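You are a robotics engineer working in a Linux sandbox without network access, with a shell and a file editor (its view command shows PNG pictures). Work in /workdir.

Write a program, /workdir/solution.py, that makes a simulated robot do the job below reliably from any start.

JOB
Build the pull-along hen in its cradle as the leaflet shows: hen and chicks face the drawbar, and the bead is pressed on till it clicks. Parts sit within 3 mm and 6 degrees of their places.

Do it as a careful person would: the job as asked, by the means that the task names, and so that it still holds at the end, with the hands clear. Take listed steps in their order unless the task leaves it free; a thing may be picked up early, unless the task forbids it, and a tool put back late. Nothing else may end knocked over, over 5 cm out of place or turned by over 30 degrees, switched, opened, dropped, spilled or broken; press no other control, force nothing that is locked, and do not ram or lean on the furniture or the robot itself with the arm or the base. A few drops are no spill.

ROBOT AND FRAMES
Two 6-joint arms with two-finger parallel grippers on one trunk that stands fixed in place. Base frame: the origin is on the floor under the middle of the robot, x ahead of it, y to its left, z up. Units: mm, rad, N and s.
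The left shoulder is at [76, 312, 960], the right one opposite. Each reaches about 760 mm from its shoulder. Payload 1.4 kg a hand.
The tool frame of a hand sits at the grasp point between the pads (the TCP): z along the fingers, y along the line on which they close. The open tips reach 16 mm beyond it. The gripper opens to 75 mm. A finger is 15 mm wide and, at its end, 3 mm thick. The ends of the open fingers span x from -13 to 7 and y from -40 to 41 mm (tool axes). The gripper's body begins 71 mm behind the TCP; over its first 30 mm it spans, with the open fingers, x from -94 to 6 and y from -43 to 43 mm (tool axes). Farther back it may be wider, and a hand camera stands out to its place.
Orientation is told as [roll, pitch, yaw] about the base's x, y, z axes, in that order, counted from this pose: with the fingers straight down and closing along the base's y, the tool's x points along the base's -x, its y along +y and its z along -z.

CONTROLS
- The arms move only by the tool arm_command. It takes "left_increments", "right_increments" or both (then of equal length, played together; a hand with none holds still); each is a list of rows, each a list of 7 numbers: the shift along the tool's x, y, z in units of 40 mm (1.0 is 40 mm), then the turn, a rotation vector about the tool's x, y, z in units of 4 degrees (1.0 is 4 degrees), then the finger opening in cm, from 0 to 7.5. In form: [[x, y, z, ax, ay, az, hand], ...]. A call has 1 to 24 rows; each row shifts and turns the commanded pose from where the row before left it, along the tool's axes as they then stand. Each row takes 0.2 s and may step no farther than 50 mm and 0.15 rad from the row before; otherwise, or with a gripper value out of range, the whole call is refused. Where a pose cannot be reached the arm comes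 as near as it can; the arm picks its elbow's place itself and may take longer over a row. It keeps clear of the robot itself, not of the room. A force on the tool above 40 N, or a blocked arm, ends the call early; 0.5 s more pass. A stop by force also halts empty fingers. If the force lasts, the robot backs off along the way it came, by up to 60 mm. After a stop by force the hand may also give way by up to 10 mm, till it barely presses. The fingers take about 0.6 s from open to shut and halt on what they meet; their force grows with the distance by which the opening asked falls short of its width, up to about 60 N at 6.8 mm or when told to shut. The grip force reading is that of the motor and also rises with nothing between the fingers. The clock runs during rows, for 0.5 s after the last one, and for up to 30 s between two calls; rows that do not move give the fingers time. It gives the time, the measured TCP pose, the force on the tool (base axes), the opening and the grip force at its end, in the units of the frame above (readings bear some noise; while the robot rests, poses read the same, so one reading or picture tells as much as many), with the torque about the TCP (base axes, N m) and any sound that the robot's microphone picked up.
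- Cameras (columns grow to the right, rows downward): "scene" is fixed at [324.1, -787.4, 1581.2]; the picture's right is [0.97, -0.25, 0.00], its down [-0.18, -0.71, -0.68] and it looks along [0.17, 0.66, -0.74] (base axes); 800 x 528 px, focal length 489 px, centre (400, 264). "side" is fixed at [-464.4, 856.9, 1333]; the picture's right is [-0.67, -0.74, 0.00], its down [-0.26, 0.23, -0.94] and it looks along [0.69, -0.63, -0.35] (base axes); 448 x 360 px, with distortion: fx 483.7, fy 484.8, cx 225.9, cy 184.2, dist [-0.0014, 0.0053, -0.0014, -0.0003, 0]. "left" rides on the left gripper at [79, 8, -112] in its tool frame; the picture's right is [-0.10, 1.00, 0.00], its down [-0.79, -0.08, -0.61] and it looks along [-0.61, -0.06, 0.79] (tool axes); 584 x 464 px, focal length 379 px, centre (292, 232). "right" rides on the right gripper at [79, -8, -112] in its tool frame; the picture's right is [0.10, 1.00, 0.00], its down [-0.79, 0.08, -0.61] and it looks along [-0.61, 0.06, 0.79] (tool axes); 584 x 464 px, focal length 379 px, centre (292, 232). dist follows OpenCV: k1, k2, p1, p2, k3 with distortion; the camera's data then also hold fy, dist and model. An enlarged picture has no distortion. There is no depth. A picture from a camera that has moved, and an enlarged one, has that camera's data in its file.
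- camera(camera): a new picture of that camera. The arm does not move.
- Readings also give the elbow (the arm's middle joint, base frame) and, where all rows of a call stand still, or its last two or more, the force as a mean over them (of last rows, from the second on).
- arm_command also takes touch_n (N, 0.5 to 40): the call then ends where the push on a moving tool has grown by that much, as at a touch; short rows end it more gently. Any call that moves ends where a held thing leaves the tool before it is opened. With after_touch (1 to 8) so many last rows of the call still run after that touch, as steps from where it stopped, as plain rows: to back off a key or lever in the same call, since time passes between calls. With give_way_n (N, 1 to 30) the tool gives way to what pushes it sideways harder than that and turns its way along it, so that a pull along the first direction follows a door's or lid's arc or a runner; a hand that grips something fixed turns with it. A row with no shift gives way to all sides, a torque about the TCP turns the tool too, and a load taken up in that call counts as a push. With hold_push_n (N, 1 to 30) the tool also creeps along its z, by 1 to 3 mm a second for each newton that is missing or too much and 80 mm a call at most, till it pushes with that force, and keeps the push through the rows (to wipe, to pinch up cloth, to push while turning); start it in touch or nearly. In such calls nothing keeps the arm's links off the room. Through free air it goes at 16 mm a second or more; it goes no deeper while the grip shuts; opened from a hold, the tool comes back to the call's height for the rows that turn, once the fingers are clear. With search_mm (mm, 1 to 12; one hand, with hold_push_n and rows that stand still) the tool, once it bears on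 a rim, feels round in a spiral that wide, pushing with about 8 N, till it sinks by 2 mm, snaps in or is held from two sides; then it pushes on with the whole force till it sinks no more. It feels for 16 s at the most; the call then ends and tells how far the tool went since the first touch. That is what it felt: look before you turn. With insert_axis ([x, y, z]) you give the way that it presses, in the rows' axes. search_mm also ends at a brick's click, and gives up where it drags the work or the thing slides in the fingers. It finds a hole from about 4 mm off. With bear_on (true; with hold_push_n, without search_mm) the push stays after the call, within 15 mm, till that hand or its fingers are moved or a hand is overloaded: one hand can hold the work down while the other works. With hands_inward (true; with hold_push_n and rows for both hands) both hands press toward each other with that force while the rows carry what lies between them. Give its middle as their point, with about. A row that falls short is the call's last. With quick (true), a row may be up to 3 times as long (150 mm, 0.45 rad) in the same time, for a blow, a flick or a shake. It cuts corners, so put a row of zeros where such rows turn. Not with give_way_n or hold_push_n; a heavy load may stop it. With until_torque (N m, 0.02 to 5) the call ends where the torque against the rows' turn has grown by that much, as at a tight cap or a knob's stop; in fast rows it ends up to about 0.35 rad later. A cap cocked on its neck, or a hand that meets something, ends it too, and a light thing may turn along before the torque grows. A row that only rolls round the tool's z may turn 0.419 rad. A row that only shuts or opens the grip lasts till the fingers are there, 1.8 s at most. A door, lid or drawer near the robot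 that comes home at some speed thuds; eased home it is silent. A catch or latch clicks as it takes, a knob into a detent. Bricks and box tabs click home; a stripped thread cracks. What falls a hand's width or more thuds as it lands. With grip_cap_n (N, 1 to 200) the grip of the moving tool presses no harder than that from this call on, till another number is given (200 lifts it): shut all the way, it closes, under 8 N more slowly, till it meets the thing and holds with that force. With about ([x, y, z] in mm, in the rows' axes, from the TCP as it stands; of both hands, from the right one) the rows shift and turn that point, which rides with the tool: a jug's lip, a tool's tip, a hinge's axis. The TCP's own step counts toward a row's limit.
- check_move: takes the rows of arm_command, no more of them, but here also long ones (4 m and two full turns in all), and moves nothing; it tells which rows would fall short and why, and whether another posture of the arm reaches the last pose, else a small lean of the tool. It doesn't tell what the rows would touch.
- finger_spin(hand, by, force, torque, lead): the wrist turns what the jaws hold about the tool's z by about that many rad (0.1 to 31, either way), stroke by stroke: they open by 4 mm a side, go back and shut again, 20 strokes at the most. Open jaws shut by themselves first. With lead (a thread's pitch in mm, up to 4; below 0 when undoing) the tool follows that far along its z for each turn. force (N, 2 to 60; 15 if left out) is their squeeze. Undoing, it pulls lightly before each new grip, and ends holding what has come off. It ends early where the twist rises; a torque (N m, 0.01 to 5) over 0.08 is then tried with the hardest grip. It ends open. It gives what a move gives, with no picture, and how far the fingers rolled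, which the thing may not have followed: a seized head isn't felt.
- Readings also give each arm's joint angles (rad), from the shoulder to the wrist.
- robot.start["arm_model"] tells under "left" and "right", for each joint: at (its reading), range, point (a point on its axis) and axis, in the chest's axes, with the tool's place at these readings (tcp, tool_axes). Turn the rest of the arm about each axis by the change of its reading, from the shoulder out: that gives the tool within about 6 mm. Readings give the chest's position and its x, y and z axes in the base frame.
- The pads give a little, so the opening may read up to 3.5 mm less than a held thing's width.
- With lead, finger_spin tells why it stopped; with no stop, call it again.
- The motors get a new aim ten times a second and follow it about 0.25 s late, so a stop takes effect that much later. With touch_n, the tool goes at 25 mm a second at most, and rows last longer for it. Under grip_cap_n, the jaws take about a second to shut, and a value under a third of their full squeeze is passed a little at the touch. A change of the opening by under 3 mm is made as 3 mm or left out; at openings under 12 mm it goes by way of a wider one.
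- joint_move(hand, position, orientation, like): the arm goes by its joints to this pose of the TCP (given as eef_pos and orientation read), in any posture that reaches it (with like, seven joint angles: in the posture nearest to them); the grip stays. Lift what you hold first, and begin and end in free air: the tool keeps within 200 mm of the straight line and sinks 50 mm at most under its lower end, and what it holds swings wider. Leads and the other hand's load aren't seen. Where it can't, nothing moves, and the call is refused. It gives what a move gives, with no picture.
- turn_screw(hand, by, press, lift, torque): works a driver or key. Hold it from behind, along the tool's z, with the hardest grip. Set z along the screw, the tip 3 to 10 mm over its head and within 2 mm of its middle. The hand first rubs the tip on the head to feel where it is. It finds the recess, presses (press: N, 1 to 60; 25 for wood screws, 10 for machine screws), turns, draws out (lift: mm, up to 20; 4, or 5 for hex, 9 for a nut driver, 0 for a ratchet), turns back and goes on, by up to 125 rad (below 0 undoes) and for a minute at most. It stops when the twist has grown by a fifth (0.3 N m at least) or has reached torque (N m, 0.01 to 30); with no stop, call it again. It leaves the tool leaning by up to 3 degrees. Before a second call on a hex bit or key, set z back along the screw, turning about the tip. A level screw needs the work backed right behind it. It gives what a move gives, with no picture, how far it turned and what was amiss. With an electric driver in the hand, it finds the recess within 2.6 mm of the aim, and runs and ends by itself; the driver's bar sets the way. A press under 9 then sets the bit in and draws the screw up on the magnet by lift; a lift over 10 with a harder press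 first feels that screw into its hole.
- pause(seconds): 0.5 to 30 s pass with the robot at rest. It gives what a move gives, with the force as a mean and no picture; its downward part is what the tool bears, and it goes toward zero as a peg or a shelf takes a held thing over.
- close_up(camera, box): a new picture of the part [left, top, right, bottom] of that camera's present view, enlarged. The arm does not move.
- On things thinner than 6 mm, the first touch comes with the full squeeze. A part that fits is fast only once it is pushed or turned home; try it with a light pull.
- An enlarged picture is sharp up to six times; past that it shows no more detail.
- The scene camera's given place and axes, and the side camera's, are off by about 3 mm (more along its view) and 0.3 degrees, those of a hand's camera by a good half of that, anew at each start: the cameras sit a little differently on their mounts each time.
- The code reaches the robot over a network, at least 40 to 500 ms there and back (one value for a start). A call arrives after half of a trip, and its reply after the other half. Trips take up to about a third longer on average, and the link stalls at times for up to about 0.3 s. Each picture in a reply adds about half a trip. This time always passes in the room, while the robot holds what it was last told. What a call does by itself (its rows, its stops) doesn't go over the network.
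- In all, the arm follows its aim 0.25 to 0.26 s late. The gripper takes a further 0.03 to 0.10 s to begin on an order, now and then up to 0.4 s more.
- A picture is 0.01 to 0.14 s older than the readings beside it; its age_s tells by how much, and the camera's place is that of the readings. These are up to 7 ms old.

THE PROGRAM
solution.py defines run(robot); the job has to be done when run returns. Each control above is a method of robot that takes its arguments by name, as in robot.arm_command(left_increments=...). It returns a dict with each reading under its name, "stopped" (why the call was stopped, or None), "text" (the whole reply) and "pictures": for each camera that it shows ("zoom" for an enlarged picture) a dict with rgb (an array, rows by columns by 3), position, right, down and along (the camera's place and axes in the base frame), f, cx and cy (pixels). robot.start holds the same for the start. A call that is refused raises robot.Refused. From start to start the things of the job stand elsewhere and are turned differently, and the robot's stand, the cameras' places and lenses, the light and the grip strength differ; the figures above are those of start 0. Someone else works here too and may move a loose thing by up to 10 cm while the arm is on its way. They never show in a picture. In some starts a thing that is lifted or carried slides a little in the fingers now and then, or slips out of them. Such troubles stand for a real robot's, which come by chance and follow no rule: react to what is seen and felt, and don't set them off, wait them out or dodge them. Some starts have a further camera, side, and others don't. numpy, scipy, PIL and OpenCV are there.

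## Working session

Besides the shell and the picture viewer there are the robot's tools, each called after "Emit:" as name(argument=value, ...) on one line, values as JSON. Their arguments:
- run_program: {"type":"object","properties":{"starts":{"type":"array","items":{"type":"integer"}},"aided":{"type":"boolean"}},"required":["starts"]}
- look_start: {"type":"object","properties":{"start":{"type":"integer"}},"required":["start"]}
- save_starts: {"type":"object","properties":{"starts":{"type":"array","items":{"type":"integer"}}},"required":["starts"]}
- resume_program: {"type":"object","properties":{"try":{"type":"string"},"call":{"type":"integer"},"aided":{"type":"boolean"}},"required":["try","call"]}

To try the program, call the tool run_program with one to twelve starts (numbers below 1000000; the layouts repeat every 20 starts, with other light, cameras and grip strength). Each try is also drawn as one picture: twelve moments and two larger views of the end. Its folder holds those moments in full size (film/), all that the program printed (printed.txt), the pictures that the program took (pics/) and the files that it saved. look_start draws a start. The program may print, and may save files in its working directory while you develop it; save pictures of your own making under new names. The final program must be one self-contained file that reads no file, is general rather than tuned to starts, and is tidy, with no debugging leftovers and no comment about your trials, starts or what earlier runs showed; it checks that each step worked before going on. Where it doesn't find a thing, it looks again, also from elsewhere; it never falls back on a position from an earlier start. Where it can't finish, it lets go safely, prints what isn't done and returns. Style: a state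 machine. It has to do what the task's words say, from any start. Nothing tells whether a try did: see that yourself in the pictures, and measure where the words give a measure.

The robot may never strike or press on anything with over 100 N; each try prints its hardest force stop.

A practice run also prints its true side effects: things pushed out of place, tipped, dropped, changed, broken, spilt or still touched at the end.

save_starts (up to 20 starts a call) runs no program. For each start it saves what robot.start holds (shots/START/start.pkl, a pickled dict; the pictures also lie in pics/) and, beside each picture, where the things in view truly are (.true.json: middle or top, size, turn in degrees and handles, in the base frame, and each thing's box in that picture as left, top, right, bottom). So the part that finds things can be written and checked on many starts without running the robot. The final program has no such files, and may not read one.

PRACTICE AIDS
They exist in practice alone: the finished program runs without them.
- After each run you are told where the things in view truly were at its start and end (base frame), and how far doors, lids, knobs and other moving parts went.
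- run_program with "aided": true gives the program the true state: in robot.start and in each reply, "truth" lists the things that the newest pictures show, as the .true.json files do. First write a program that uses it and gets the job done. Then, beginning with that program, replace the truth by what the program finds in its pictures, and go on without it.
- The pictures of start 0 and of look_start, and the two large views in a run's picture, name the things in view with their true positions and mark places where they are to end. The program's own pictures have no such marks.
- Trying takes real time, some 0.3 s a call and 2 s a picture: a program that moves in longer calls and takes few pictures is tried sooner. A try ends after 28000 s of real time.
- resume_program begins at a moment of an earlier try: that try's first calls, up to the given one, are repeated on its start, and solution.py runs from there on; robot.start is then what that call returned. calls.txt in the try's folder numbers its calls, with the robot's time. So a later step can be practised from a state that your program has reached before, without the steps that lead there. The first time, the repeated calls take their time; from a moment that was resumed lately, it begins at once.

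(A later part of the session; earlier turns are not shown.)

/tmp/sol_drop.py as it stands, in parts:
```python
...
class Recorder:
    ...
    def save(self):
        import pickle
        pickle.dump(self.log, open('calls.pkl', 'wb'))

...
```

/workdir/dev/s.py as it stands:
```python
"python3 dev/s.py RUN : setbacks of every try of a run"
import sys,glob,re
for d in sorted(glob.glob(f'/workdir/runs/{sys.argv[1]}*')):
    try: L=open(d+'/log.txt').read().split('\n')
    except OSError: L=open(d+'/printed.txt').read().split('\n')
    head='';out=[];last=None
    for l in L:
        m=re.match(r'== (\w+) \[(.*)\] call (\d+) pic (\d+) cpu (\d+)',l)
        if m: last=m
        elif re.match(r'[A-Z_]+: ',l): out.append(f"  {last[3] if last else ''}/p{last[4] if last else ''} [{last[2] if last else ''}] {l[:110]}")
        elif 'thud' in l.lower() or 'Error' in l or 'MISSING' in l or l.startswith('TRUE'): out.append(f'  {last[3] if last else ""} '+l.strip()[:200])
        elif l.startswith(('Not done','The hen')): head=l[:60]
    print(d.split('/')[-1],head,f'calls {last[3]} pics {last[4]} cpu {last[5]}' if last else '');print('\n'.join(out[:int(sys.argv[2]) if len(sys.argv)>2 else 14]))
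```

Emit:
run_program(starts=[100,101,102,103,104,105,106,107,108,109,110,111])

```text
start 100: the program ran to its end; ended at 1914 s after 1168 calls; force stops 0; side effects: none; picture: runs/060_start100/film.png
truly, at the start (base frame, mm): red wheel middle [576.0, 337.0, 773.0], turned -71.0 degrees; walnut linchpin middle [497.0, 337.0, 763.0], turned -71.0 degrees; red wheel middle [606.0, 248.0, 773.0], turned -71.0 degrees; walnut linchpin middle [512.0, 291.0, 763.0], turned -71.0 degrees; red wheel middle [642.0, 359.0, 773.0], turned -71.0 degrees; walnut linchpin middle [527.0, 246.0, 763.0], turned -71.0 degrees; red wheel middle [672.0, 270.0, 773.0], turned -71.0 degrees; walnut linchpin middle [543.0, 200.0, 763.0], turned -71.0 degrees; walnut drawbar middle [389.0, 251.0, 745.0], turned -100.0 degrees; wooden hen middle [636.0, -454.0, 816.0], turned -99.0 degrees; walnut wing middle [488.0, -427.0, 764.0], turned -99.0 degrees; walnut wing middle [477.0, -503.0, 764.0], turned -99.0 degrees; red comb middle [499.0, -362.0, 768.0], turned -99.0 degrees; teal tail feather middle [574.0, -368.0, 786.0], turned -99.0 degrees; orange tail feather middle [562.0, -441.0, 784.0], turned -99.0 degrees; blue tail feather middle [551.0, -513.0, 776.0], turned -99.0 degrees
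truly, at the end (base frame, mm): red wheel middle [509.0, -208.0, 785.0], turned -90.0 degrees; walnut linchpin middle [489.0, 8.0, 790.0], turned -77.0 degrees; red wheel middle [591.0, -208.0, 785.0], turned -90.0 degrees; walnut linchpin middle [488.0, -208.0, 791.0], turned -80.0 degrees; red wheel middle [591.0, 8.0, 785.0], turned -90.0 degrees; walnut linchpin middle [612.0, 8.0, 792.0], turned -66.0 degrees; red wheel middle [509.0, 9.0, 785.0], turned -90.0 degrees; walnut linchpin middle [611.0, -208.0, 790.0], turned -114.0 degrees; walnut drawbar middle [551.0, 75.0, 802.0], turned -90.0 degrees; wooden hen middle [550.0, -27.0, 850.0], turned -89.0 degrees; walnut wing middle [534.0, -31.0, 843.0], turned -89.0 degrees; walnut wing middle [565.0, -31.0, 843.0], turned -89.0 degrees; red comb middle [549.0, 6.0, 924.0], turned -90.0 degrees; teal tail feather middle [550.0, -45.0, 898.0], turned -89.0 degrees; orange tail feather middle [550.0, -68.0, 896.0], turned -89.0 degrees; blue tail feather middle [550.0, -93.0, 888.0], turned -89.0 degrees

start 101: the program ran to its end; ended at 127 s after 60 calls; force stops 0; side effects: none; picture: runs/060_start101/film.png
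truly, at the start (base frame, mm): red wheel middle [579.0, 276.0, 773.0], turned -85.0 degrees; walnut linchpin middle [502.0, 295.0, 763.0], turned -85.0 degrees; red wheel middle [586.0, 182.0, 773.0], turned -85.0 degrees; walnut linchpin middle [506.0, 247.0, 763.0], turned -85.0 degrees; red wheel middle [649.0, 281.0, 773.0], turned -85.0 degrees; walnut linchpin middle [510.0, 199.0, 763.0], turned -85.0 degrees; red wheel middle [656.0, 188.0, 773.0], turned -85.0 degrees; walnut linchpin middle [514.0, 151.0, 763.0], turned -85.0 degrees; walnut drawbar middle [379.0, 311.0, 745.0], turned -60.0 degrees; wooden hen middle [657.0, -399.0, 816.0], turned -88.0 degrees; walnut wing middle [507.0, -401.0, 764.0], turned -88.0 degrees; walnut wing middle [510.0, -477.0, 764.0], turned -88.0 degrees; red comb middle [505.0, -335.0, 768.0], turned -88.0 degrees; teal tail feather middle [580.0, -327.0, 786.0], turned -88.0 degrees; orange tail feather middle [582.0, -400.0, 784.0], turned -88.0 degrees; blue tail feather middle [585.0, -474.0, 776.0], turned -88.0 degrees
truly, at the end (base frame, mm): red wheel middle [579.0, 276.0, 773.0], turned -85.0 degrees; walnut linchpin middle [502.0, 295.0, 763.0], turned -85.0 degrees; red wheel middle [586.0, 182.0, 773.0], turned -85.0 degrees; walnut linchpin middle [506.0, 247.0, 763.0], turned -85.0 degrees; red wheel middle [649.0, 281.0, 773.0], turned -85.0 degrees; walnut linchpin middle [510.0, 199.0, 763.0], turned -85.0 degrees; red wheel middle [656.0, 188.0, 773.0], turned -85.0 degrees; walnut linchpin middle [514.0, 151.0, 763.0], turned -85.0 degrees; walnut drawbar middle [379.0, 311.0, 745.0], turned -60.0 degrees; wooden hen middle [657.0, -399.0, 816.0], turned -88.0 degrees; walnut wing middle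 [507.0, -401.0, 764.0], turned -88.0 degrees; walnut wing middle [510.0, -477.0, 764.0], turned -88.0 degrees; red comb middle [505.0, -335.0, 768.0], turned -88.0 degrees; teal tail feather middle [580.0, -327.0, 786.0], turned -88.0 degrees; orange tail feather middle [582.0, -400.0, 784.0], turned -88.0 degrees; blue tail feather middle [585.0, -474.0, 776.0], turned -88.0 degrees

start 102: the program ran to its end; ended at 1630 s after 1137 calls; force stops 0; side effects: none; picture: runs/060_start102/film.png
truly, at the start (base frame, mm): red wheel middle [633.0, 326.0, 773.0], turned -89.0 degrees; walnut linchpin middle [558.0, 349.0, 763.0], turned -89.0 degrees; red wheel middle [636.0, 232.0, 773.0], turned -89.0 degrees; walnut linchpin middle [559.0, 301.0, 763.0], turned -89.0 degrees; red wheel middle [703.0, 328.0, 773.0], turned -89.0 degrees; walnut linchpin middle [560.0, 253.0, 763.0], turned -89.0 degrees; red wheel middle [706.0, 234.0, 773.0], turned -89.0 degrees; walnut linchpin middle [561.0, 205.0, 763.0], turned -89.0 degrees; walnut drawbar middle [451.0, 236.0, 745.0], turned -91.0 degrees; wooden hen middle [633.0, -471.0, 816.0], turned -94.0 degrees; walnut wing middle [483.0, -458.0, 764.0], turned -94.0 degrees; walnut wing middle [478.0, -534.0, 764.0], turned -94.0 degrees; red comb middle [488.0, -392.0, 768.0], turned -94.0 degrees; teal tail feather middle [563.0, -391.0, 786.0], turned -94.0 degrees; orange tail feather middle [558.0, -464.0, 784.0], turned -94.0 degrees; blue tail feather middle [553.0, -538.0, 776.0], turned -94.0 degrees
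truly, at the end (base frame, mm): red wheel middle [509.0, -208.0, 785.0], turned -90.0 degrees; red wheel middle [591.0, -208.0, 785.0], turned -90.0 degrees; walnut linchpin middle [488.0, -209.0, 790.0], turned -101.0 degrees; red wheel middle [591.0, 8.0, 785.0], turned -90.0 degrees; walnut linchpin middle [488.0, 7.0, 790.0], turned -90.0 degrees; red wheel middle [509.0, 8.0, 785.0], turned -90.0 degrees; walnut linchpin middle [612.0, -208.0, 790.0], turned -113.0 degrees; walnut drawbar middle [550.0, 74.0, 802.0], turned -90.0 degrees; wooden hen middle [549.0, -27.0, 850.0], turned -89.0 degrees; walnut wing middle [565.0, -31.0, 843.0], turned -90.0 degrees; walnut wing middle [534.0, -31.0, 843.0], turned -90.0 degrees; red comb middle [549.0, 6.0, 924.0], turned -89.0 degrees; teal tail feather middle [550.0, -46.0, 898.0], turned -89.0 degrees; orange tail feather middle [550.0, -68.0, 896.0], turned -90.0 degrees; blue tail feather middle [550.0, -93.0, 888.0], turned -89.0 degrees; wooden chick middle [550.0, -149.0, 812.0], turned -90.0 degrees

start 103: the program ran to its end; ended at 1692 s after 1130 calls; force stops 0; side effects: none; picture: runs/060_start103/film.png
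truly, at the start (base frame, mm): red wheel middle [578.0, 312.0, 773.0], turned -109.0 degrees; walnut linchpin middle [515.0, 360.0, 763.0], turned -109.0 degrees; red wheel middle [547.0, 224.0, 773.0], turned -109.0 degrees; walnut linchpin middle [499.0, 315.0, 763.0], turned -109.0 degrees; red wheel middle [644.0, 290.0, 773.0], turned -109.0 degrees; walnut linchpin middle [484.0, 270.0, 763.0], turned -109.0 degrees; red wheel middle [613.0, 201.0, 773.0], turned -109.0 degrees; walnut linchpin middle [468.0, 224.0, 763.0], turned -109.0 degrees; walnut drawbar middle [371.0, 292.0, 745.0], turned -59.0 degrees; wooden hen middle [683.0, -490.0, 816.0], turned -105.0 degrees; walnut wing middle [539.0, -449.0, 764.0], turned -105.0 degrees; walnut wing middle [520.0, -523.0, 764.0], turned -105.0 degrees; red comb middle [555.0, -385.0, 768.0], turned -105.0 degrees; teal tail feather middle [629.0, -399.0, 786.0], turned -105.0 degrees; orange tail feather middle [611.0, -469.0, 784.0], turned -105.0 degrees; blue tail feather middle [592.0, -541.0, 776.0], turned -105.0 degrees
truly, at the end (base frame, mm): red wheel middle [508.0, -208.0, 785.0], turned -90.0 degrees; walnut linchpin middle [487.0, -208.0, 791.0], turned -125.0 degrees; red wheel middle [591.0, 8.0, 785.0], turned -90.0 degrees; walnut linchpin middle [488.0, 8.0, 791.0], turned -114.0 degrees; red wheel middle [508.0, 8.0, 785.0], turned -90.0 degrees; walnut linchpin middle [611.0, 9.0, 790.0], turned -99.0 degrees; red wheel middle [590.0, -208.0, 785.0], turned -90.0 degrees; walnut linchpin middle [611.0, -208.0, 791.0], turned -157.0 degrees; walnut drawbar middle [550.0, 74.0, 802.0], turned -91.0 degrees; wooden hen middle [549.0, -27.0, 850.0], turned -90.0 degrees; walnut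 wing middle [565.0, -31.0, 843.0], turned -90.0 degrees; walnut wing middle [534.0, -31.0, 843.0], turned -90.0 degrees; red comb middle [549.0, 6.0, 924.0], turned -90.0 degrees; teal tail feather middle [550.0, -45.0, 898.0], turned -90.0 degrees; orange tail feather middle [549.0, -68.0, 896.0], turned -90.0 degrees; blue tail feather middle [550.0, -93.0, 888.0], turned -90.0 degrees

start 104: the program ran to its end; ended at 1818 s after 1258 calls; force stops 0; side effects: none; picture: runs/060_start104/film.png
truly, at the start (base frame, mm): red wheel middle [632.0, 260.0, 773.0], turned -113.0 degrees; walnut linchpin middle [573.0, 313.0, 763.0], turned -113.0 degrees; red wheel middle [595.0, 174.0, 773.0], turned -113.0 degrees; walnut linchpin middle [554.0, 269.0, 763.0], turned -113.0 degrees; red wheel middle [697.0, 233.0, 773.0], turned -113.0 degrees; walnut linchpin middle [535.0, 224.0, 763.0], turned -113.0 degrees; red wheel middle [660.0, 146.0, 773.0], turned -113.0 degrees; walnut linchpin middle [517.0, 180.0, 763.0], turned -113.0 degrees; walnut drawbar middle [423.0, 296.0, 745.0], turned -55.0 degrees; wooden hen middle [612.0, -393.0, 816.0], turned -63.0 degrees; walnut wing middle [477.0, -459.0, 764.0], turned -63.0 degrees; walnut wing middle [512.0, -527.0, 764.0], turned -63.0 degrees; red comb middle [447.0, -401.0, 768.0], turned -63.0 degrees; teal tail feather middle [511.0, -361.0, 786.0], turned -63.0 degrees; orange tail feather middle [544.0, -426.0, 784.0], turned -63.0 degrees; blue tail feather middle [578.0, -492.0, 776.0], turned -63.0 degrees
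truly, at the end (base frame, mm): red wheel middle [592.0, 8.0, 785.0], turned -91.0 degrees; walnut linchpin middle [613.0, 8.0, 790.0], turned -113.0 degrees; red wheel middle [507.0, -207.0, 785.0], turned -91.0 degrees; walnut linchpin middle [489.0, 9.0, 791.0], turned -112.0 degrees; red wheel middle [510.0, 9.0, 785.0], turned -91.0 degrees; walnut linchpin middle [487.0, -207.0, 791.0], turned -144.0 degrees; red wheel middle [590.0, -208.0, 785.0], turned -91.0 degrees; walnut linchpin middle [611.0, -209.0, 791.0], turned -159.0 degrees; walnut drawbar middle [552.0, 74.0, 802.0], turned -90.0 degrees; wooden hen middle [550.0, -27.0, 850.0], turned -90.0 degrees; walnut wing middle [566.0, -31.0, 843.0], turned -90.0 degrees; walnut wing middle [535.0, -31.0, 843.0], turned -90.0 degrees; red comb middle [551.0, 6.0, 924.0], turned -90.0 degrees; teal tail feather middle [550.0, -45.0, 898.0], turned -86.0 degrees; orange tail feather middle [550.0, -68.0, 896.0], turned -91.0 degrees; blue tail feather middle [550.0, -92.0, 888.0], turned -90.0 degrees

start 105: the program ran to its end; ended at 1842 s after 1084 calls; force stops 0; side effects: none; picture: runs/060_start105/film.png
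truly, at the start (base frame, mm): red wheel middle [612.0, 277.0, 773.0], turned -116.0 degrees; walnut linchpin middle [555.0, 332.0, 763.0], turned -116.0 degrees; red wheel middle [571.0, 192.0, 773.0], turned -116.0 degrees; walnut linchpin middle [534.0, 288.0, 763.0], turned -116.0 degrees; red wheel middle [675.0, 246.0, 773.0], turned -116.0 degrees; walnut linchpin middle [513.0, 245.0, 763.0], turned -116.0 degrees; red wheel middle [634.0, 161.0, 773.0], turned -116.0 degrees; walnut linchpin middle [493.0, 202.0, 763.0], turned -116.0 degrees; walnut drawbar middle [410.0, 244.0, 745.0], turned -79.0 degrees; wooden hen middle [658.0, -411.0, 816.0], turned -83.0 degrees; walnut wing middle [509.0, -425.0, 764.0], turned -83.0 degrees; walnut wing middle [517.0, -500.0, 764.0], turned -83.0 degrees; red comb middle [501.0, -359.0, 768.0], turned -83.0 degrees; teal tail feather middle [575.0, -345.0, 786.0], turned -83.0 degrees; orange tail feather middle [583.0, -418.0, 784.0], turned -83.0 degrees; blue tail feather middle [592.0, -491.0, 776.0], turned -83.0 degrees
truly, at the end (base frame, mm): red wheel middle [510.0, -208.0, 785.0], turned -90.0 degrees; walnut linchpin middle [612.0, 9.0, 790.0], turned -113.0 degrees; red wheel middle [591.0, 9.0, 785.0], turned -90.0 degrees; walnut linchpin middle [489.0, -208.0, 790.0], turned -124.0 degrees; red wheel middle [508.0, 8.0, 785.0], turned -90.0 degrees; walnut linchpin middle [488.0, 8.0, 791.0], turned -113.0 degrees; red wheel middle [592.0, -208.0, 785.0], turned -90.0 degrees; walnut linchpin middle [613.0, -208.0, 790.0], turned -157.0 degrees; walnut drawbar middle [549.0, 75.0, 802.0], turned -90.0 degrees; wooden hen middle [550.0, -27.0, 850.0], turned -90.0 degrees; walnut wing middle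 [565.0, -31.0, 843.0], turned -90.0 degrees; walnut wing middle [534.0, -31.0, 843.0], turned -90.0 degrees; red comb middle [550.0, 6.0, 924.0], turned -90.0 degrees; teal tail feather middle [550.0, -45.0, 898.0], turned -90.0 degrees; orange tail feather middle [550.0, -68.0, 896.0], turned -90.0 degrees; blue tail feather middle [550.0, -93.0, 888.0], turned -90.0 degrees

start 106: the program ran to its end; ended at 2093 s after 1167 calls; force stops 0; side effects: none; picture: runs/060_start106/film.png
truly, at the start (base frame, mm): red wheel middle [561.0, 314.0, 773.0], turned -72.0 degrees; red wheel middle [590.0, 225.0, 773.0], turned -72.0 degrees; walnut linchpin middle [497.0, 270.0, 763.0], turned -72.0 degrees; red wheel middle [628.0, 335.0, 773.0], turned -72.0 degrees; walnut linchpin middle [511.0, 224.0, 763.0], turned -72.0 degrees; red wheel middle [656.0, 246.0, 773.0], turned -72.0 degrees; walnut linchpin middle [526.0, 178.0, 763.0], turned -72.0 degrees; walnut drawbar middle [374.0, 319.0, 745.0], turned -94.0 degrees; wooden hen middle [712.0, -474.0, 816.0], turned -89.0 degrees; walnut wing middle [562.0, -474.0, 764.0], turned -89.0 degrees; walnut wing middle [564.0, -550.0, 764.0], turned -89.0 degrees; red comb middle [561.0, -408.0, 768.0], turned -89.0 degrees; teal tail feather middle [636.0, -401.0, 786.0], turned -89.0 degrees; orange tail feather middle [637.0, -474.0, 784.0], turned -89.0 degrees; blue tail feather middle [639.0, -548.0, 776.0], turned -89.0 degrees; wooden chick middle [491.0, -412.0, 778.0], turned -89.0 degrees
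truly, at the end (base frame, mm): red wheel middle [508.0, -207.0, 785.0], turned -90.0 degrees; red wheel middle [590.0, -208.0, 785.0], turned -90.0 degrees; walnut linchpin middle [612.0, 8.0, 790.0], turned -66.0 degrees; red wheel middle [592.0, 8.0, 785.0], turned -90.0 degrees; walnut linchpin middle [487.0, -207.0, 791.0], turned -126.0 degrees; red wheel middle [509.0, 9.0, 785.0], turned -90.0 degrees; walnut linchpin middle [611.0, -208.0, 790.0], turned -123.0 degrees; walnut drawbar middle [551.0, 75.0, 802.0], turned -90.0 degrees; wooden hen middle [550.0, -27.0, 850.0], turned -90.0 degrees; walnut wing middle [565.0, -31.0, 843.0], turned -90.0 degrees; walnut wing middle [534.0, -31.0, 843.0], turned -90.0 degrees; red comb middle [550.0, 6.0, 924.0], turned -90.0 degrees; teal tail feather middle [550.0, -45.0, 898.0], turned -90.0 degrees; orange tail feather middle [550.0, -68.0, 896.0], turned -90.0 degrees; blue tail feather middle [550.0, -93.0, 888.0], turned -90.0 degrees; wooden chick middle [548.0, -247.0, 812.0], turned -90.0 degrees

start 107: the program ran to its end; ended at 2054 s after 1050 calls; force stops 1, the hardest at 45 N; side effects: none; picture: runs/060_start107/film.png
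truly, at the start (base frame, mm): red wheel middle [545.0, 254.0, 773.0], turned -86.0 degrees; walnut linchpin middle [469.0, 274.0, 763.0], turned -86.0 degrees; red wheel middle [551.0, 160.0, 773.0], turned -86.0 degrees; walnut linchpin middle [472.0, 226.0, 763.0], turned -86.0 degrees; red wheel middle [615.0, 259.0, 773.0], turned -86.0 degrees; walnut linchpin middle [475.0, 178.0, 763.0], turned -86.0 degrees; red wheel middle [621.0, 165.0, 773.0], turned -86.0 degrees; walnut linchpin middle [478.0, 130.0, 763.0], turned -86.0 degrees; walnut drawbar middle [386.0, 309.0, 745.0], turned -70.0 degrees; wooden hen middle [626.0, -484.0, 816.0], turned -89.0 degrees; walnut wing middle [476.0, -482.0, 764.0], turned -89.0 degrees; walnut wing middle [477.0, -558.0, 764.0], turned -89.0 degrees; red comb middle [476.0, -416.0, 768.0], turned -89.0 degrees; teal tail feather middle [551.0, -409.0, 786.0], turned -89.0 degrees; orange tail feather middle [551.0, -483.0, 784.0], turned -89.0 degrees; blue tail feather middle [552.0, -556.0, 776.0], turned -89.0 degrees
truly, at the end (base frame, mm): red wheel middle [508.0, -207.0, 785.0], turned -90.0 degrees; walnut linchpin middle [489.0, 8.0, 791.0], turned -78.0 degrees; red wheel middle [591.0, -208.0, 785.0], turned -90.0 degrees; walnut linchpin middle [612.0, 9.0, 790.0], turned -78.0 degrees; red wheel middle [591.0, 9.0, 785.0], turned -90.0 degrees; walnut linchpin middle [487.0, -207.0, 791.0], turned -138.0 degrees; red wheel middle [508.0, 9.0, 785.0], turned -90.0 degrees; walnut linchpin middle [612.0, -208.0, 792.0], turned -136.0 degrees; walnut drawbar middle [550.0, 74.0, 802.0], turned -90.0 degrees; wooden hen middle [550.0, -27.0, 850.0], turned -90.0 degrees; walnut wing middle [565.0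, -30.0, 843.0], turned -90.0 degrees; walnut wing middle [534.0, -31.0, 843.0], turned -90.0 degrees; red comb middle [592.0, -345.0, 768.0], turned -29.0 degrees; teal tail feather middle [624.0, -276.0, 786.0], turned -30.0 degrees; orange tail feather middle [688.0, -313.0, 784.0], turned -29.0 degrees; blue tail feather middle [550.0, -92.0, 888.0], turned -90.0 degrees

start 108: the program ran to its end; ended at 1748 s after 1141 calls; force stops 0; side effects: none; picture: runs/060_start108/film.png
truly, at the start (base frame, mm): red wheel middle [647.0, 275.0, 773.0], turned -76.0 degrees; walnut linchpin middle [568.0, 281.0, 763.0], turned -76.0 degrees; red wheel middle [670.0, 184.0, 773.0], turned -76.0 degrees; walnut linchpin middle [580.0, 234.0, 763.0], turned -76.0 degrees; red wheel middle [715.0, 292.0, 773.0], turned -76.0 degrees; walnut linchpin middle [591.0, 188.0, 763.0], turned -76.0 degrees; red wheel middle [738.0, 201.0, 773.0], turned -76.0 degrees; walnut linchpin middle [603.0, 141.0, 763.0], turned -76.0 degrees; walnut drawbar middle [462.0, 343.0, 745.0], turned -121.0 degrees; wooden hen middle [597.0, -393.0, 816.0], turned -83.0 degrees; walnut wing middle [448.0, -408.0, 764.0], turned -83.0 degrees; walnut wing middle [457.0, -483.0, 764.0], turned -83.0 degrees; red comb middle [440.0, -342.0, 768.0], turned -83.0 degrees; teal tail feather middle [514.0, -328.0, 786.0], turned -83.0 degrees; orange tail feather middle [523.0, -400.0, 784.0], turned -83.0 degrees; blue tail feather middle [531.0, -474.0, 776.0], turned -83.0 degrees
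truly, at the end (base frame, mm): red wheel middle [508.0, -207.0, 785.0], turned -90.0 degrees; walnut linchpin middle [489.0, 9.0, 790.0], turned -78.0 degrees; red wheel middle [590.0, -208.0, 785.0], turned -90.0 degrees; red wheel middle [592.0, 8.0, 785.0], turned -90.0 degrees; walnut linchpin middle [612.0, -208.0, 790.0], turned -102.0 degrees; red wheel middle [509.0, 9.0, 785.0], turned -90.0 degrees; walnut linchpin middle [487.0, -207.0, 791.0], turned -102.0 degrees; walnut drawbar middle [551.0, 75.0, 802.0], turned -90.0 degrees; wooden hen middle [551.0, -27.0, 850.0], turned -90.0 degrees; walnut wing middle [535.0, -31.0, 843.0], turned -90.0 degrees; red comb middle [551.0, 6.0, 924.0], turned -90.0 degrees; teal tail feather middle [550.0, -45.0, 898.0], turned -94.0 degrees; orange tail feather middle [550.0, -69.0, 896.0], turned -90.0 degrees; blue tail feather middle [551.0, -93.0, 888.0], turned -90.0 degrees; wooden chick middle [549.0, -198.0, 812.0], turned -91.0 degrees; wooden chick middle [550.0, -149.0, 812.0], turned -91.0 degrees

start 109: the program ran to its end; ended at 1975 s after 1164 calls; force stops 0; side effects: none; picture: runs/060_start109/film.png
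truly, at the start (base frame, mm): red wheel middle [610.0, 265.0, 773.0], turned -88.0 degrees; walnut linchpin middle [534.0, 287.0, 763.0], turned -88.0 degrees; red wheel middle [613.0, 171.0, 773.0], turned -88.0 degrees; walnut linchpin middle [536.0, 239.0, 763.0], turned -88.0 degrees; red wheel middle [680.0, 267.0, 773.0], turned -88.0 degrees; walnut linchpin middle [537.0, 191.0, 763.0], turned -88.0 degrees; red wheel middle [683.0, 173.0, 773.0], turned -88.0 degrees; walnut linchpin middle [539.0, 143.0, 763.0], turned -88.0 degrees; walnut drawbar middle [454.0, 188.0, 745.0], turned -87.0 degrees; wooden hen middle [601.0, -450.0, 816.0], turned -92.0 degrees; walnut wing middle [451.0, -443.0, 764.0], turned -92.0 degrees; walnut wing middle [448.0, -519.0, 764.0], turned -92.0 degrees; red comb middle [453.0, -377.0, 768.0], turned -92.0 degrees; teal tail feather middle [528.0, -373.0, 786.0], turned -92.0 degrees; orange tail feather middle [526.0, -446.0, 784.0], turned -92.0 degrees; blue tail feather middle [523.0, -520.0, 776.0], turned -92.0 degrees
truly, at the end (base frame, mm): red wheel middle [508.0, -208.0, 785.0], turned -90.0 degrees; walnut linchpin middle [488.0, 8.0, 790.0], turned -90.0 degrees; red wheel middle [591.0, -208.0, 785.0], turned -90.0 degrees; walnut linchpin middle [611.0, 8.0, 791.0], turned -77.0 degrees; red wheel middle [591.0, 8.0, 785.0], turned -90.0 degrees; walnut linchpin middle [488.0, -208.0, 791.0], turned -155.0 degrees; red wheel middle [509.0, 9.0, 785.0], turned -90.0 degrees; walnut linchpin middle [612.0, -208.0, 790.0], turned -125.0 degrees; walnut drawbar middle [549.0, 75.0, 802.0], turned -90.0 degrees; wooden hen middle [550.0, -27.0, 850.0], turned -90.0 degrees; walnut wing middle [565.0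, -31.0, 843.0], turned -90.0 degrees; walnut wing middle [534.0, -31.0, 843.0], turned -90.0 degrees; red comb middle [549.0, 6.0, 924.0], turned -90.0 degrees; teal tail feather middle [550.0, -45.0, 898.0], turned -90.0 degrees; orange tail feather middle [550.0, -68.0, 896.0], turned -90.0 degrees; blue tail feather middle [549.0, -92.0, 888.0], turned -90.0 degrees

start 110: the program ran to its end; ended at 1757 s after 1055 calls; force stops 0; side effects: none; picture: runs/060_start110/film.png
truly, at the start (base frame, mm): red wheel middle [565.0, 250.0, 773.0], turned -86.0 degrees; walnut linchpin middle [488.0, 269.0, 763.0], turned -86.0 degrees; red wheel middle [572.0, 156.0, 773.0], turned -86.0 degrees; walnut linchpin middle [492.0, 221.0, 763.0], turned -86.0 degrees; red wheel middle [635.0, 255.0, 773.0], turned -86.0 degrees; walnut linchpin middle [495.0, 173.0, 763.0], turned -86.0 degrees; red wheel middle [642.0, 161.0, 773.0], turned -86.0 degrees; walnut linchpin middle [499.0, 125.0, 763.0], turned -86.0 degrees; walnut drawbar middle [397.0, 293.0, 745.0], turned -100.0 degrees; wooden hen middle [621.0, -499.0, 816.0], turned -118.0 degrees; walnut wing middle [491.0, -425.0, 764.0], turned -118.0 degrees; walnut wing middle [455.0, -492.0, 764.0], turned -118.0 degrees; red comb middle [522.0, -367.0, 768.0], turned -118.0 degrees; teal tail feather middle [591.0, -398.0, 786.0], turned -118.0 degrees; orange tail feather middle [556.0, -462.0, 784.0], turned -118.0 degrees; blue tail feather middle [521.0, -527.0, 776.0], turned -118.0 degrees
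truly, at the end (base frame, mm): red wheel middle [508.0, -208.0, 785.0], turned -90.0 degrees; walnut linchpin middle [489.0, 8.0, 791.0], turned -77.0 degrees; red wheel middle [590.0, -208.0, 785.0], turned -90.0 degrees; walnut linchpin middle [612.0, 8.0, 790.0], turned -75.0 degrees; red wheel middle [591.0, 8.0, 785.0], turned -90.0 degrees; walnut linchpin middle [487.0, -208.0, 791.0], turned -135.0 degrees; red wheel middle [509.0, 8.0, 785.0], turned -90.0 degrees; walnut linchpin middle [611.0, -208.0, 790.0], turned -128.0 degrees; walnut drawbar middle [550.0, 74.0, 802.0], turned -90.0 degrees; wooden hen middle [550.0, -27.0, 850.0], turned -90.0 degrees; walnut wing middle [534.0, -32.0, 843.0], turned -90.0 degrees; walnut wing middle [566.0, -31.0, 843.0], turned -90.0 degrees; red comb middle [550.0, 6.0, 924.0], turned -90.0 degrees; teal tail feather middle [550.0, -46.0, 898.0], turned -90.0 degrees; orange tail feather middle [550.0, -68.0, 896.0], turned -90.0 degrees; blue tail feather middle [550.0, -93.0, 888.0], turned -90.0 degrees

start 111: the program ran to its end; ended at 1560 s after 1074 calls; force stops 0; side effects: none; picture: runs/060_start111/film.png
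truly, at the start (base frame, mm): red wheel middle [634.0, 327.0, 773.0], turned -97.0 degrees; walnut linchpin middle [563.0, 361.0, 763.0], turned -97.0 degrees; red wheel middle [623.0, 234.0, 773.0], turned -97.0 degrees; walnut linchpin middle [557.0, 313.0, 763.0], turned -97.0 degrees; red wheel middle [704.0, 318.0, 773.0], turned -97.0 degrees; walnut linchpin middle [551.0, 266.0, 763.0], turned -97.0 degrees; red wheel middle [692.0, 225.0, 773.0], turned -97.0 degrees; walnut linchpin middle [545.0, 218.0, 763.0], turned -97.0 degrees; walnut drawbar middle [474.0, 223.0, 745.0], turned -76.0 degrees; wooden hen middle [612.0, -488.0, 816.0], turned -100.0 degrees; walnut wing middle [465.0, -458.0, 764.0], turned -100.0 degrees; walnut wing middle [451.0, -533.0, 764.0], turned -100.0 degrees; red comb middle [477.0, -393.0, 768.0], turned -100.0 degrees; teal tail feather middle [552.0, -401.0, 786.0], turned -100.0 degrees; orange tail feather middle [539.0, -473.0, 784.0], turned -100.0 degrees; blue tail feather middle [525.0, -546.0, 776.0], turned -100.0 degrees
truly, at the end (base frame, mm): red wheel middle [508.0, -207.0, 785.0], turned -90.0 degrees; walnut linchpin middle [611.0, -208.0, 790.0], turned -138.0 degrees; red wheel middle [591.0, 8.0, 785.0], turned -90.0 degrees; walnut linchpin middle [489.0, 8.0, 790.0], turned -102.0 degrees; red wheel middle [509.0, 8.0, 785.0], turned -90.0 degrees; walnut linchpin middle [612.0, 8.0, 790.0], turned -90.0 degrees; red wheel middle [590.0, -208.0, 785.0], turned -90.0 degrees; walnut linchpin middle [487.0, -207.0, 790.0], turned -154.0 degrees; walnut drawbar middle [550.0, 74.0, 802.0], turned -90.0 degrees; wooden hen middle [550.0, -27.0, 850.0], turned -90.0 degrees; walnut wing middle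 [534.0, -31.0, 843.0], turned -90.0 degrees; walnut wing middle [565.0, -31.0, 843.0], turned -90.0 degrees; red comb middle [550.0, 6.0, 924.0], turned -90.0 degrees; teal tail feather middle [550.0, -45.0, 898.0], turned -90.0 degrees; orange tail feather middle [550.0, -69.0, 896.0], turned -90.0 degrees; blue tail feather middle [549.0, -93.0, 888.0], turned -90.0 degrees
```

```bash
cd /workdir && python3 dev/s.py 060 20
```

```text
060_start100 The hen is built. calls 1166 pics 409 cpu 357

060_start101 Not done: rear right wheel, rear left wheel, front right whe calls 58 pics 32 cpu 28
  0 found ['cradle MISSING', ('tray1', [576.3, 274.3, 740.0], np.float64(3.3)), 'tray2 MISSING', ('bar', [586.2, 179.0, 740.0], np.float64(18.2)), ('bead', [531.6, -303.5, 740.0], np.float64(-98.1))]
  18/p12 [rear right wheel] SEARCH: the cradle is nowhere to be seen
  37/p22 [rear right wheel] SEARCH: the cradle is nowhere to be seen
060_start102 The hen is built. calls 1135 pics 386 cpu 371
  250/p93 [front left wheel] CHECK: the front left wheel does not sit well
060_start103 The hen is built. calls 1128 pics 395 cpu 367
  456/p151 [front right linchpin] CHECK: the front right linchpin does not sit well
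060_start104 The hen is built. calls 1256 pics 423 cpu 389

060_start105 The hen is built. calls 1082 pics 385 cpu 346

060_start106 The hen is built. calls 1165 pics 396 cpu 394

060_start107 Not done: orange feather, teal feather, comb, first chick, s calls 1050 pics 386 cpu 607
  514/p157 [bead] PUSH: the bead is not where it was
  636/p202 [right wing] ENTER: the left arm was stopped: stopped in row 2 (right hand): the force on the tool passed its limit at 45 N
  833/p261 [orange feather] APPROACH: the right arm was stopped: stopped in row 13 (right hand): the held thing left the tool; the command
  835 TRUE STUDY orange  [ 694. -312.  775.] pic 269 None cpu 5
  835 TRUE STUDY orange  [ 718. -340.  767.] pic 273 -> [ 698. -313.  781.] up [ 0.    0.58 -0.81] sure -0.02 rival 0.78 cpu 7
  835 TRUE STUDY orange  [ 738. -368.  751.] pic 279 -> [ 706. -328.  763.] up [-0.72 -0.5  -0.49] sure -0.54 rival 2.21 cpu 4
  835 TRUE STUDY orange  [ 674. -280.  775.] pic 284 -> [ 698. -311.  783.] up [ 0.31  0.21 -0.93] sure -0.20 rival -4.87 cpu 39
  835 TRUE STUDY orange  [ 638. -244.  811.] pic 291 None cpu 3
  835 TRUE STUDY orange  [ 714. -308.  743.] pic 295 -> [ 700. -319.  782.] up [-0.2   0.27 -0.94] sure 0.37 rival 1.56 cpu 6
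  835 TRUE STUDY orange  [ 598. -340.  763.] pic 303 -> [ 613. -353.  749.] up [-0.87  0.5   0.01] sure -0.88 rival 1.53 cpu 4
  835 TRUE STUDY orange  [ 694. -312.  775.] pic 308 None cpu 3
  835/p261 [orange feather] SEARCH: the orange is nowhere to be seen
  920 TRUE STUDY orange  [ 698. -308.  775.] pic 319 -> [ 713. -320.  750.] up [ 0.95  0.22 -0.21] sure 0.00 rival 1.23 cpu 4
  920 TRUE STUDY orange  [ 722. -336.  767.] pic 323 None cpu 3
  920 TRUE STUDY orange  [ 714. -296.  743.] pic 329 -> [ 714. -318.  749.] up [-0.97  0.04 -0.23] sure -0.70 rival 6.50 cpu 3
  920 TRUE STUDY orange  [ 666. -288.  775.] pic 334 -> [ 690. -306.  782.] up [ 0.19  0.42 -0.89] sure 0.03 rival 9.52 cpu 24
  920 TRUE STUDY orange  [ 694. -328.  743.] pic 341 -> [ 697. -309.  782.] up [0.   0.08 1.  ] sure 1.04 rival 0.44 cpu 4
  971/p341 [orange feather] REACH: the orange is not where it was
  976 TRUE STUDY orange  [ 698. -308.  775.] pic 350 None cpu 3
  976 TRUE STUDY orange  [ 722. -336.  767.] pic 354 None cpu 3
060_start108 The hen is built. calls 1139 pics 404 cpu 364
  136/p49 [rear left wheel] CHECK: the rear left wheel does not sit well
060_start109 The hen is built. calls 1162 pics 397 cpu 364

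060_start110 The hen is built. calls 1053 pics 367 cpu 338
  182/p64 [front left wheel] GRASP: the left arm was stopped: stopped in row 5 (left hand): the held thing left the tool; the commanded pos
  190/p65 [front left wheel] APPROACH: the wheel is not where it was
  194 TRUE STUDY wheel  [642. 152. 783.] pic 75 -> [640. 159. 773.] up [0.   0.92 0.38] sure 1.35 rival -0.12 cpu 10
  833/p262 [teal feather] GRASP: the teal is not where it was
  842/p265 [teal feather] GRASP: the teal is not where it was
  853 TRUE STUDY teal held [ 590. -398.  805.] pic 271 -> [ 590. -398.  808.] up [-0.01  0.    1.  ] sure 0.77 rival 0.49 moved [-0.47 -0.22  0.59 -0.02 -0.09  0.06] cpu 9
060_start111 The hen is built. calls 1072 pics 375 cpu 333
```

```bash
cd /workdir && ls runs/060_start101/pics | head -40; cat dev/v; rm -f /tmp/a.png; python3 - <<'E'
from PIL import Image
import numpy as np,glob
fs=sorted(glob.glob('/workdir/runs/060_start101/pics/*.png'))[:12]
ims=[]
for f in fs:
    a=np.array(Image.open(f).convert('RGB'));print(f[-16:],a.shape,a.mean().round(1),np.percentile(a,99))
    ims.append(np.array(Image.fromarray(a).resize((330,240))))
Image.fromarray(np.vstack([np.hstack(ims[i:i+4]) for i in(0,4,8)])).save('/tmp/a.png')
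E
```

```text
000_left.json
000_left.png
000_right.json
000_right.png
000_scene.json
000_scene.png
000_side.json
000_side.png
002_left.json
002_left.png
003_zoom.json
003_zoom.png
005_zoom.json
005_zoom.png
006_zoom.json
006_zoom.png
008_left.json
008_left.png
009_zoom.json
009_zoom.png
012_left.json
012_left.png
013_zoom.json
013_zoom.png
014_zoom.json
014_zoom.png
016_right.json
016_right.png
019_right.json
019_right.png
021_right.json
021_right.png
024_right.json
024_right.png
026_left.json
026_left.png
027_zoom.json
027_zoom.png
030_left.json
030_left.png
#!/usr/bin/env python3
"dev/v RUN a b [f] : log between calls a and b; f = with fits"
import sys,re,glob
L=open(glob.glob(f'/workdir/runs/{sys.argv[1]}*')[0]+'/log.txt').read().split('\n');a,b=int(sys.argv[2]),int(sys.argv[3]);n=0
for l in L:
    m=re.match(r'== (\w+) \[(.*)\] call (\d+) pic (\d+)',l)
    if m: n=int(m[3]);l=f'= {m[1]} {n} p{m[4]}'
    if a<=n<=b and not l.startswith('CHECKP') and (not l.startswith('    #') or sys.argv[4:] and re.search(sys.argv[4],l)):
        l=re.sub(r'(\d\.\d)\d+' if not l.startswith('    #') else r'(?<!sup )(?<!sure )(?<!det )(\d\.\d)\d+',r'\1',l);l=re.sub(r' +',' ',l).replace('[ ','[').replace(' ]',']');l=re.sub(r'-?0\.0?(?=[] ])(?<![1-9]0\.)(?<![1-9]0\.0)','0',l);print(l[:170])
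ics/000_left.png (464, 584, 3) 3.7 15.0
cs/000_right.png (464, 584, 3) 2.5 15.0
cs/000_scene.png (528, 800, 3) 3.7 43.0
ics/000_side.png (360, 448, 3) 2.8 21.0
ics/002_left.png (464, 584, 3) 3.9 13.0
ics/003_zoom.png (464, 584, 3) 1.9 8.0
ics/005_zoom.png (464, 584, 3) 2.1 8.0
ics/006_zoom.png (464, 584, 3) 1.9 8.0
ics/008_left.png (464, 584, 3) 3.6 13.0
ics/009_zoom.png (464, 584, 3) 3.4 12.0
ics/012_left.png (464, 584, 3) 3.5 14.0
ics/013_zoom.png (464, 584, 3) 3.2 11.0
```

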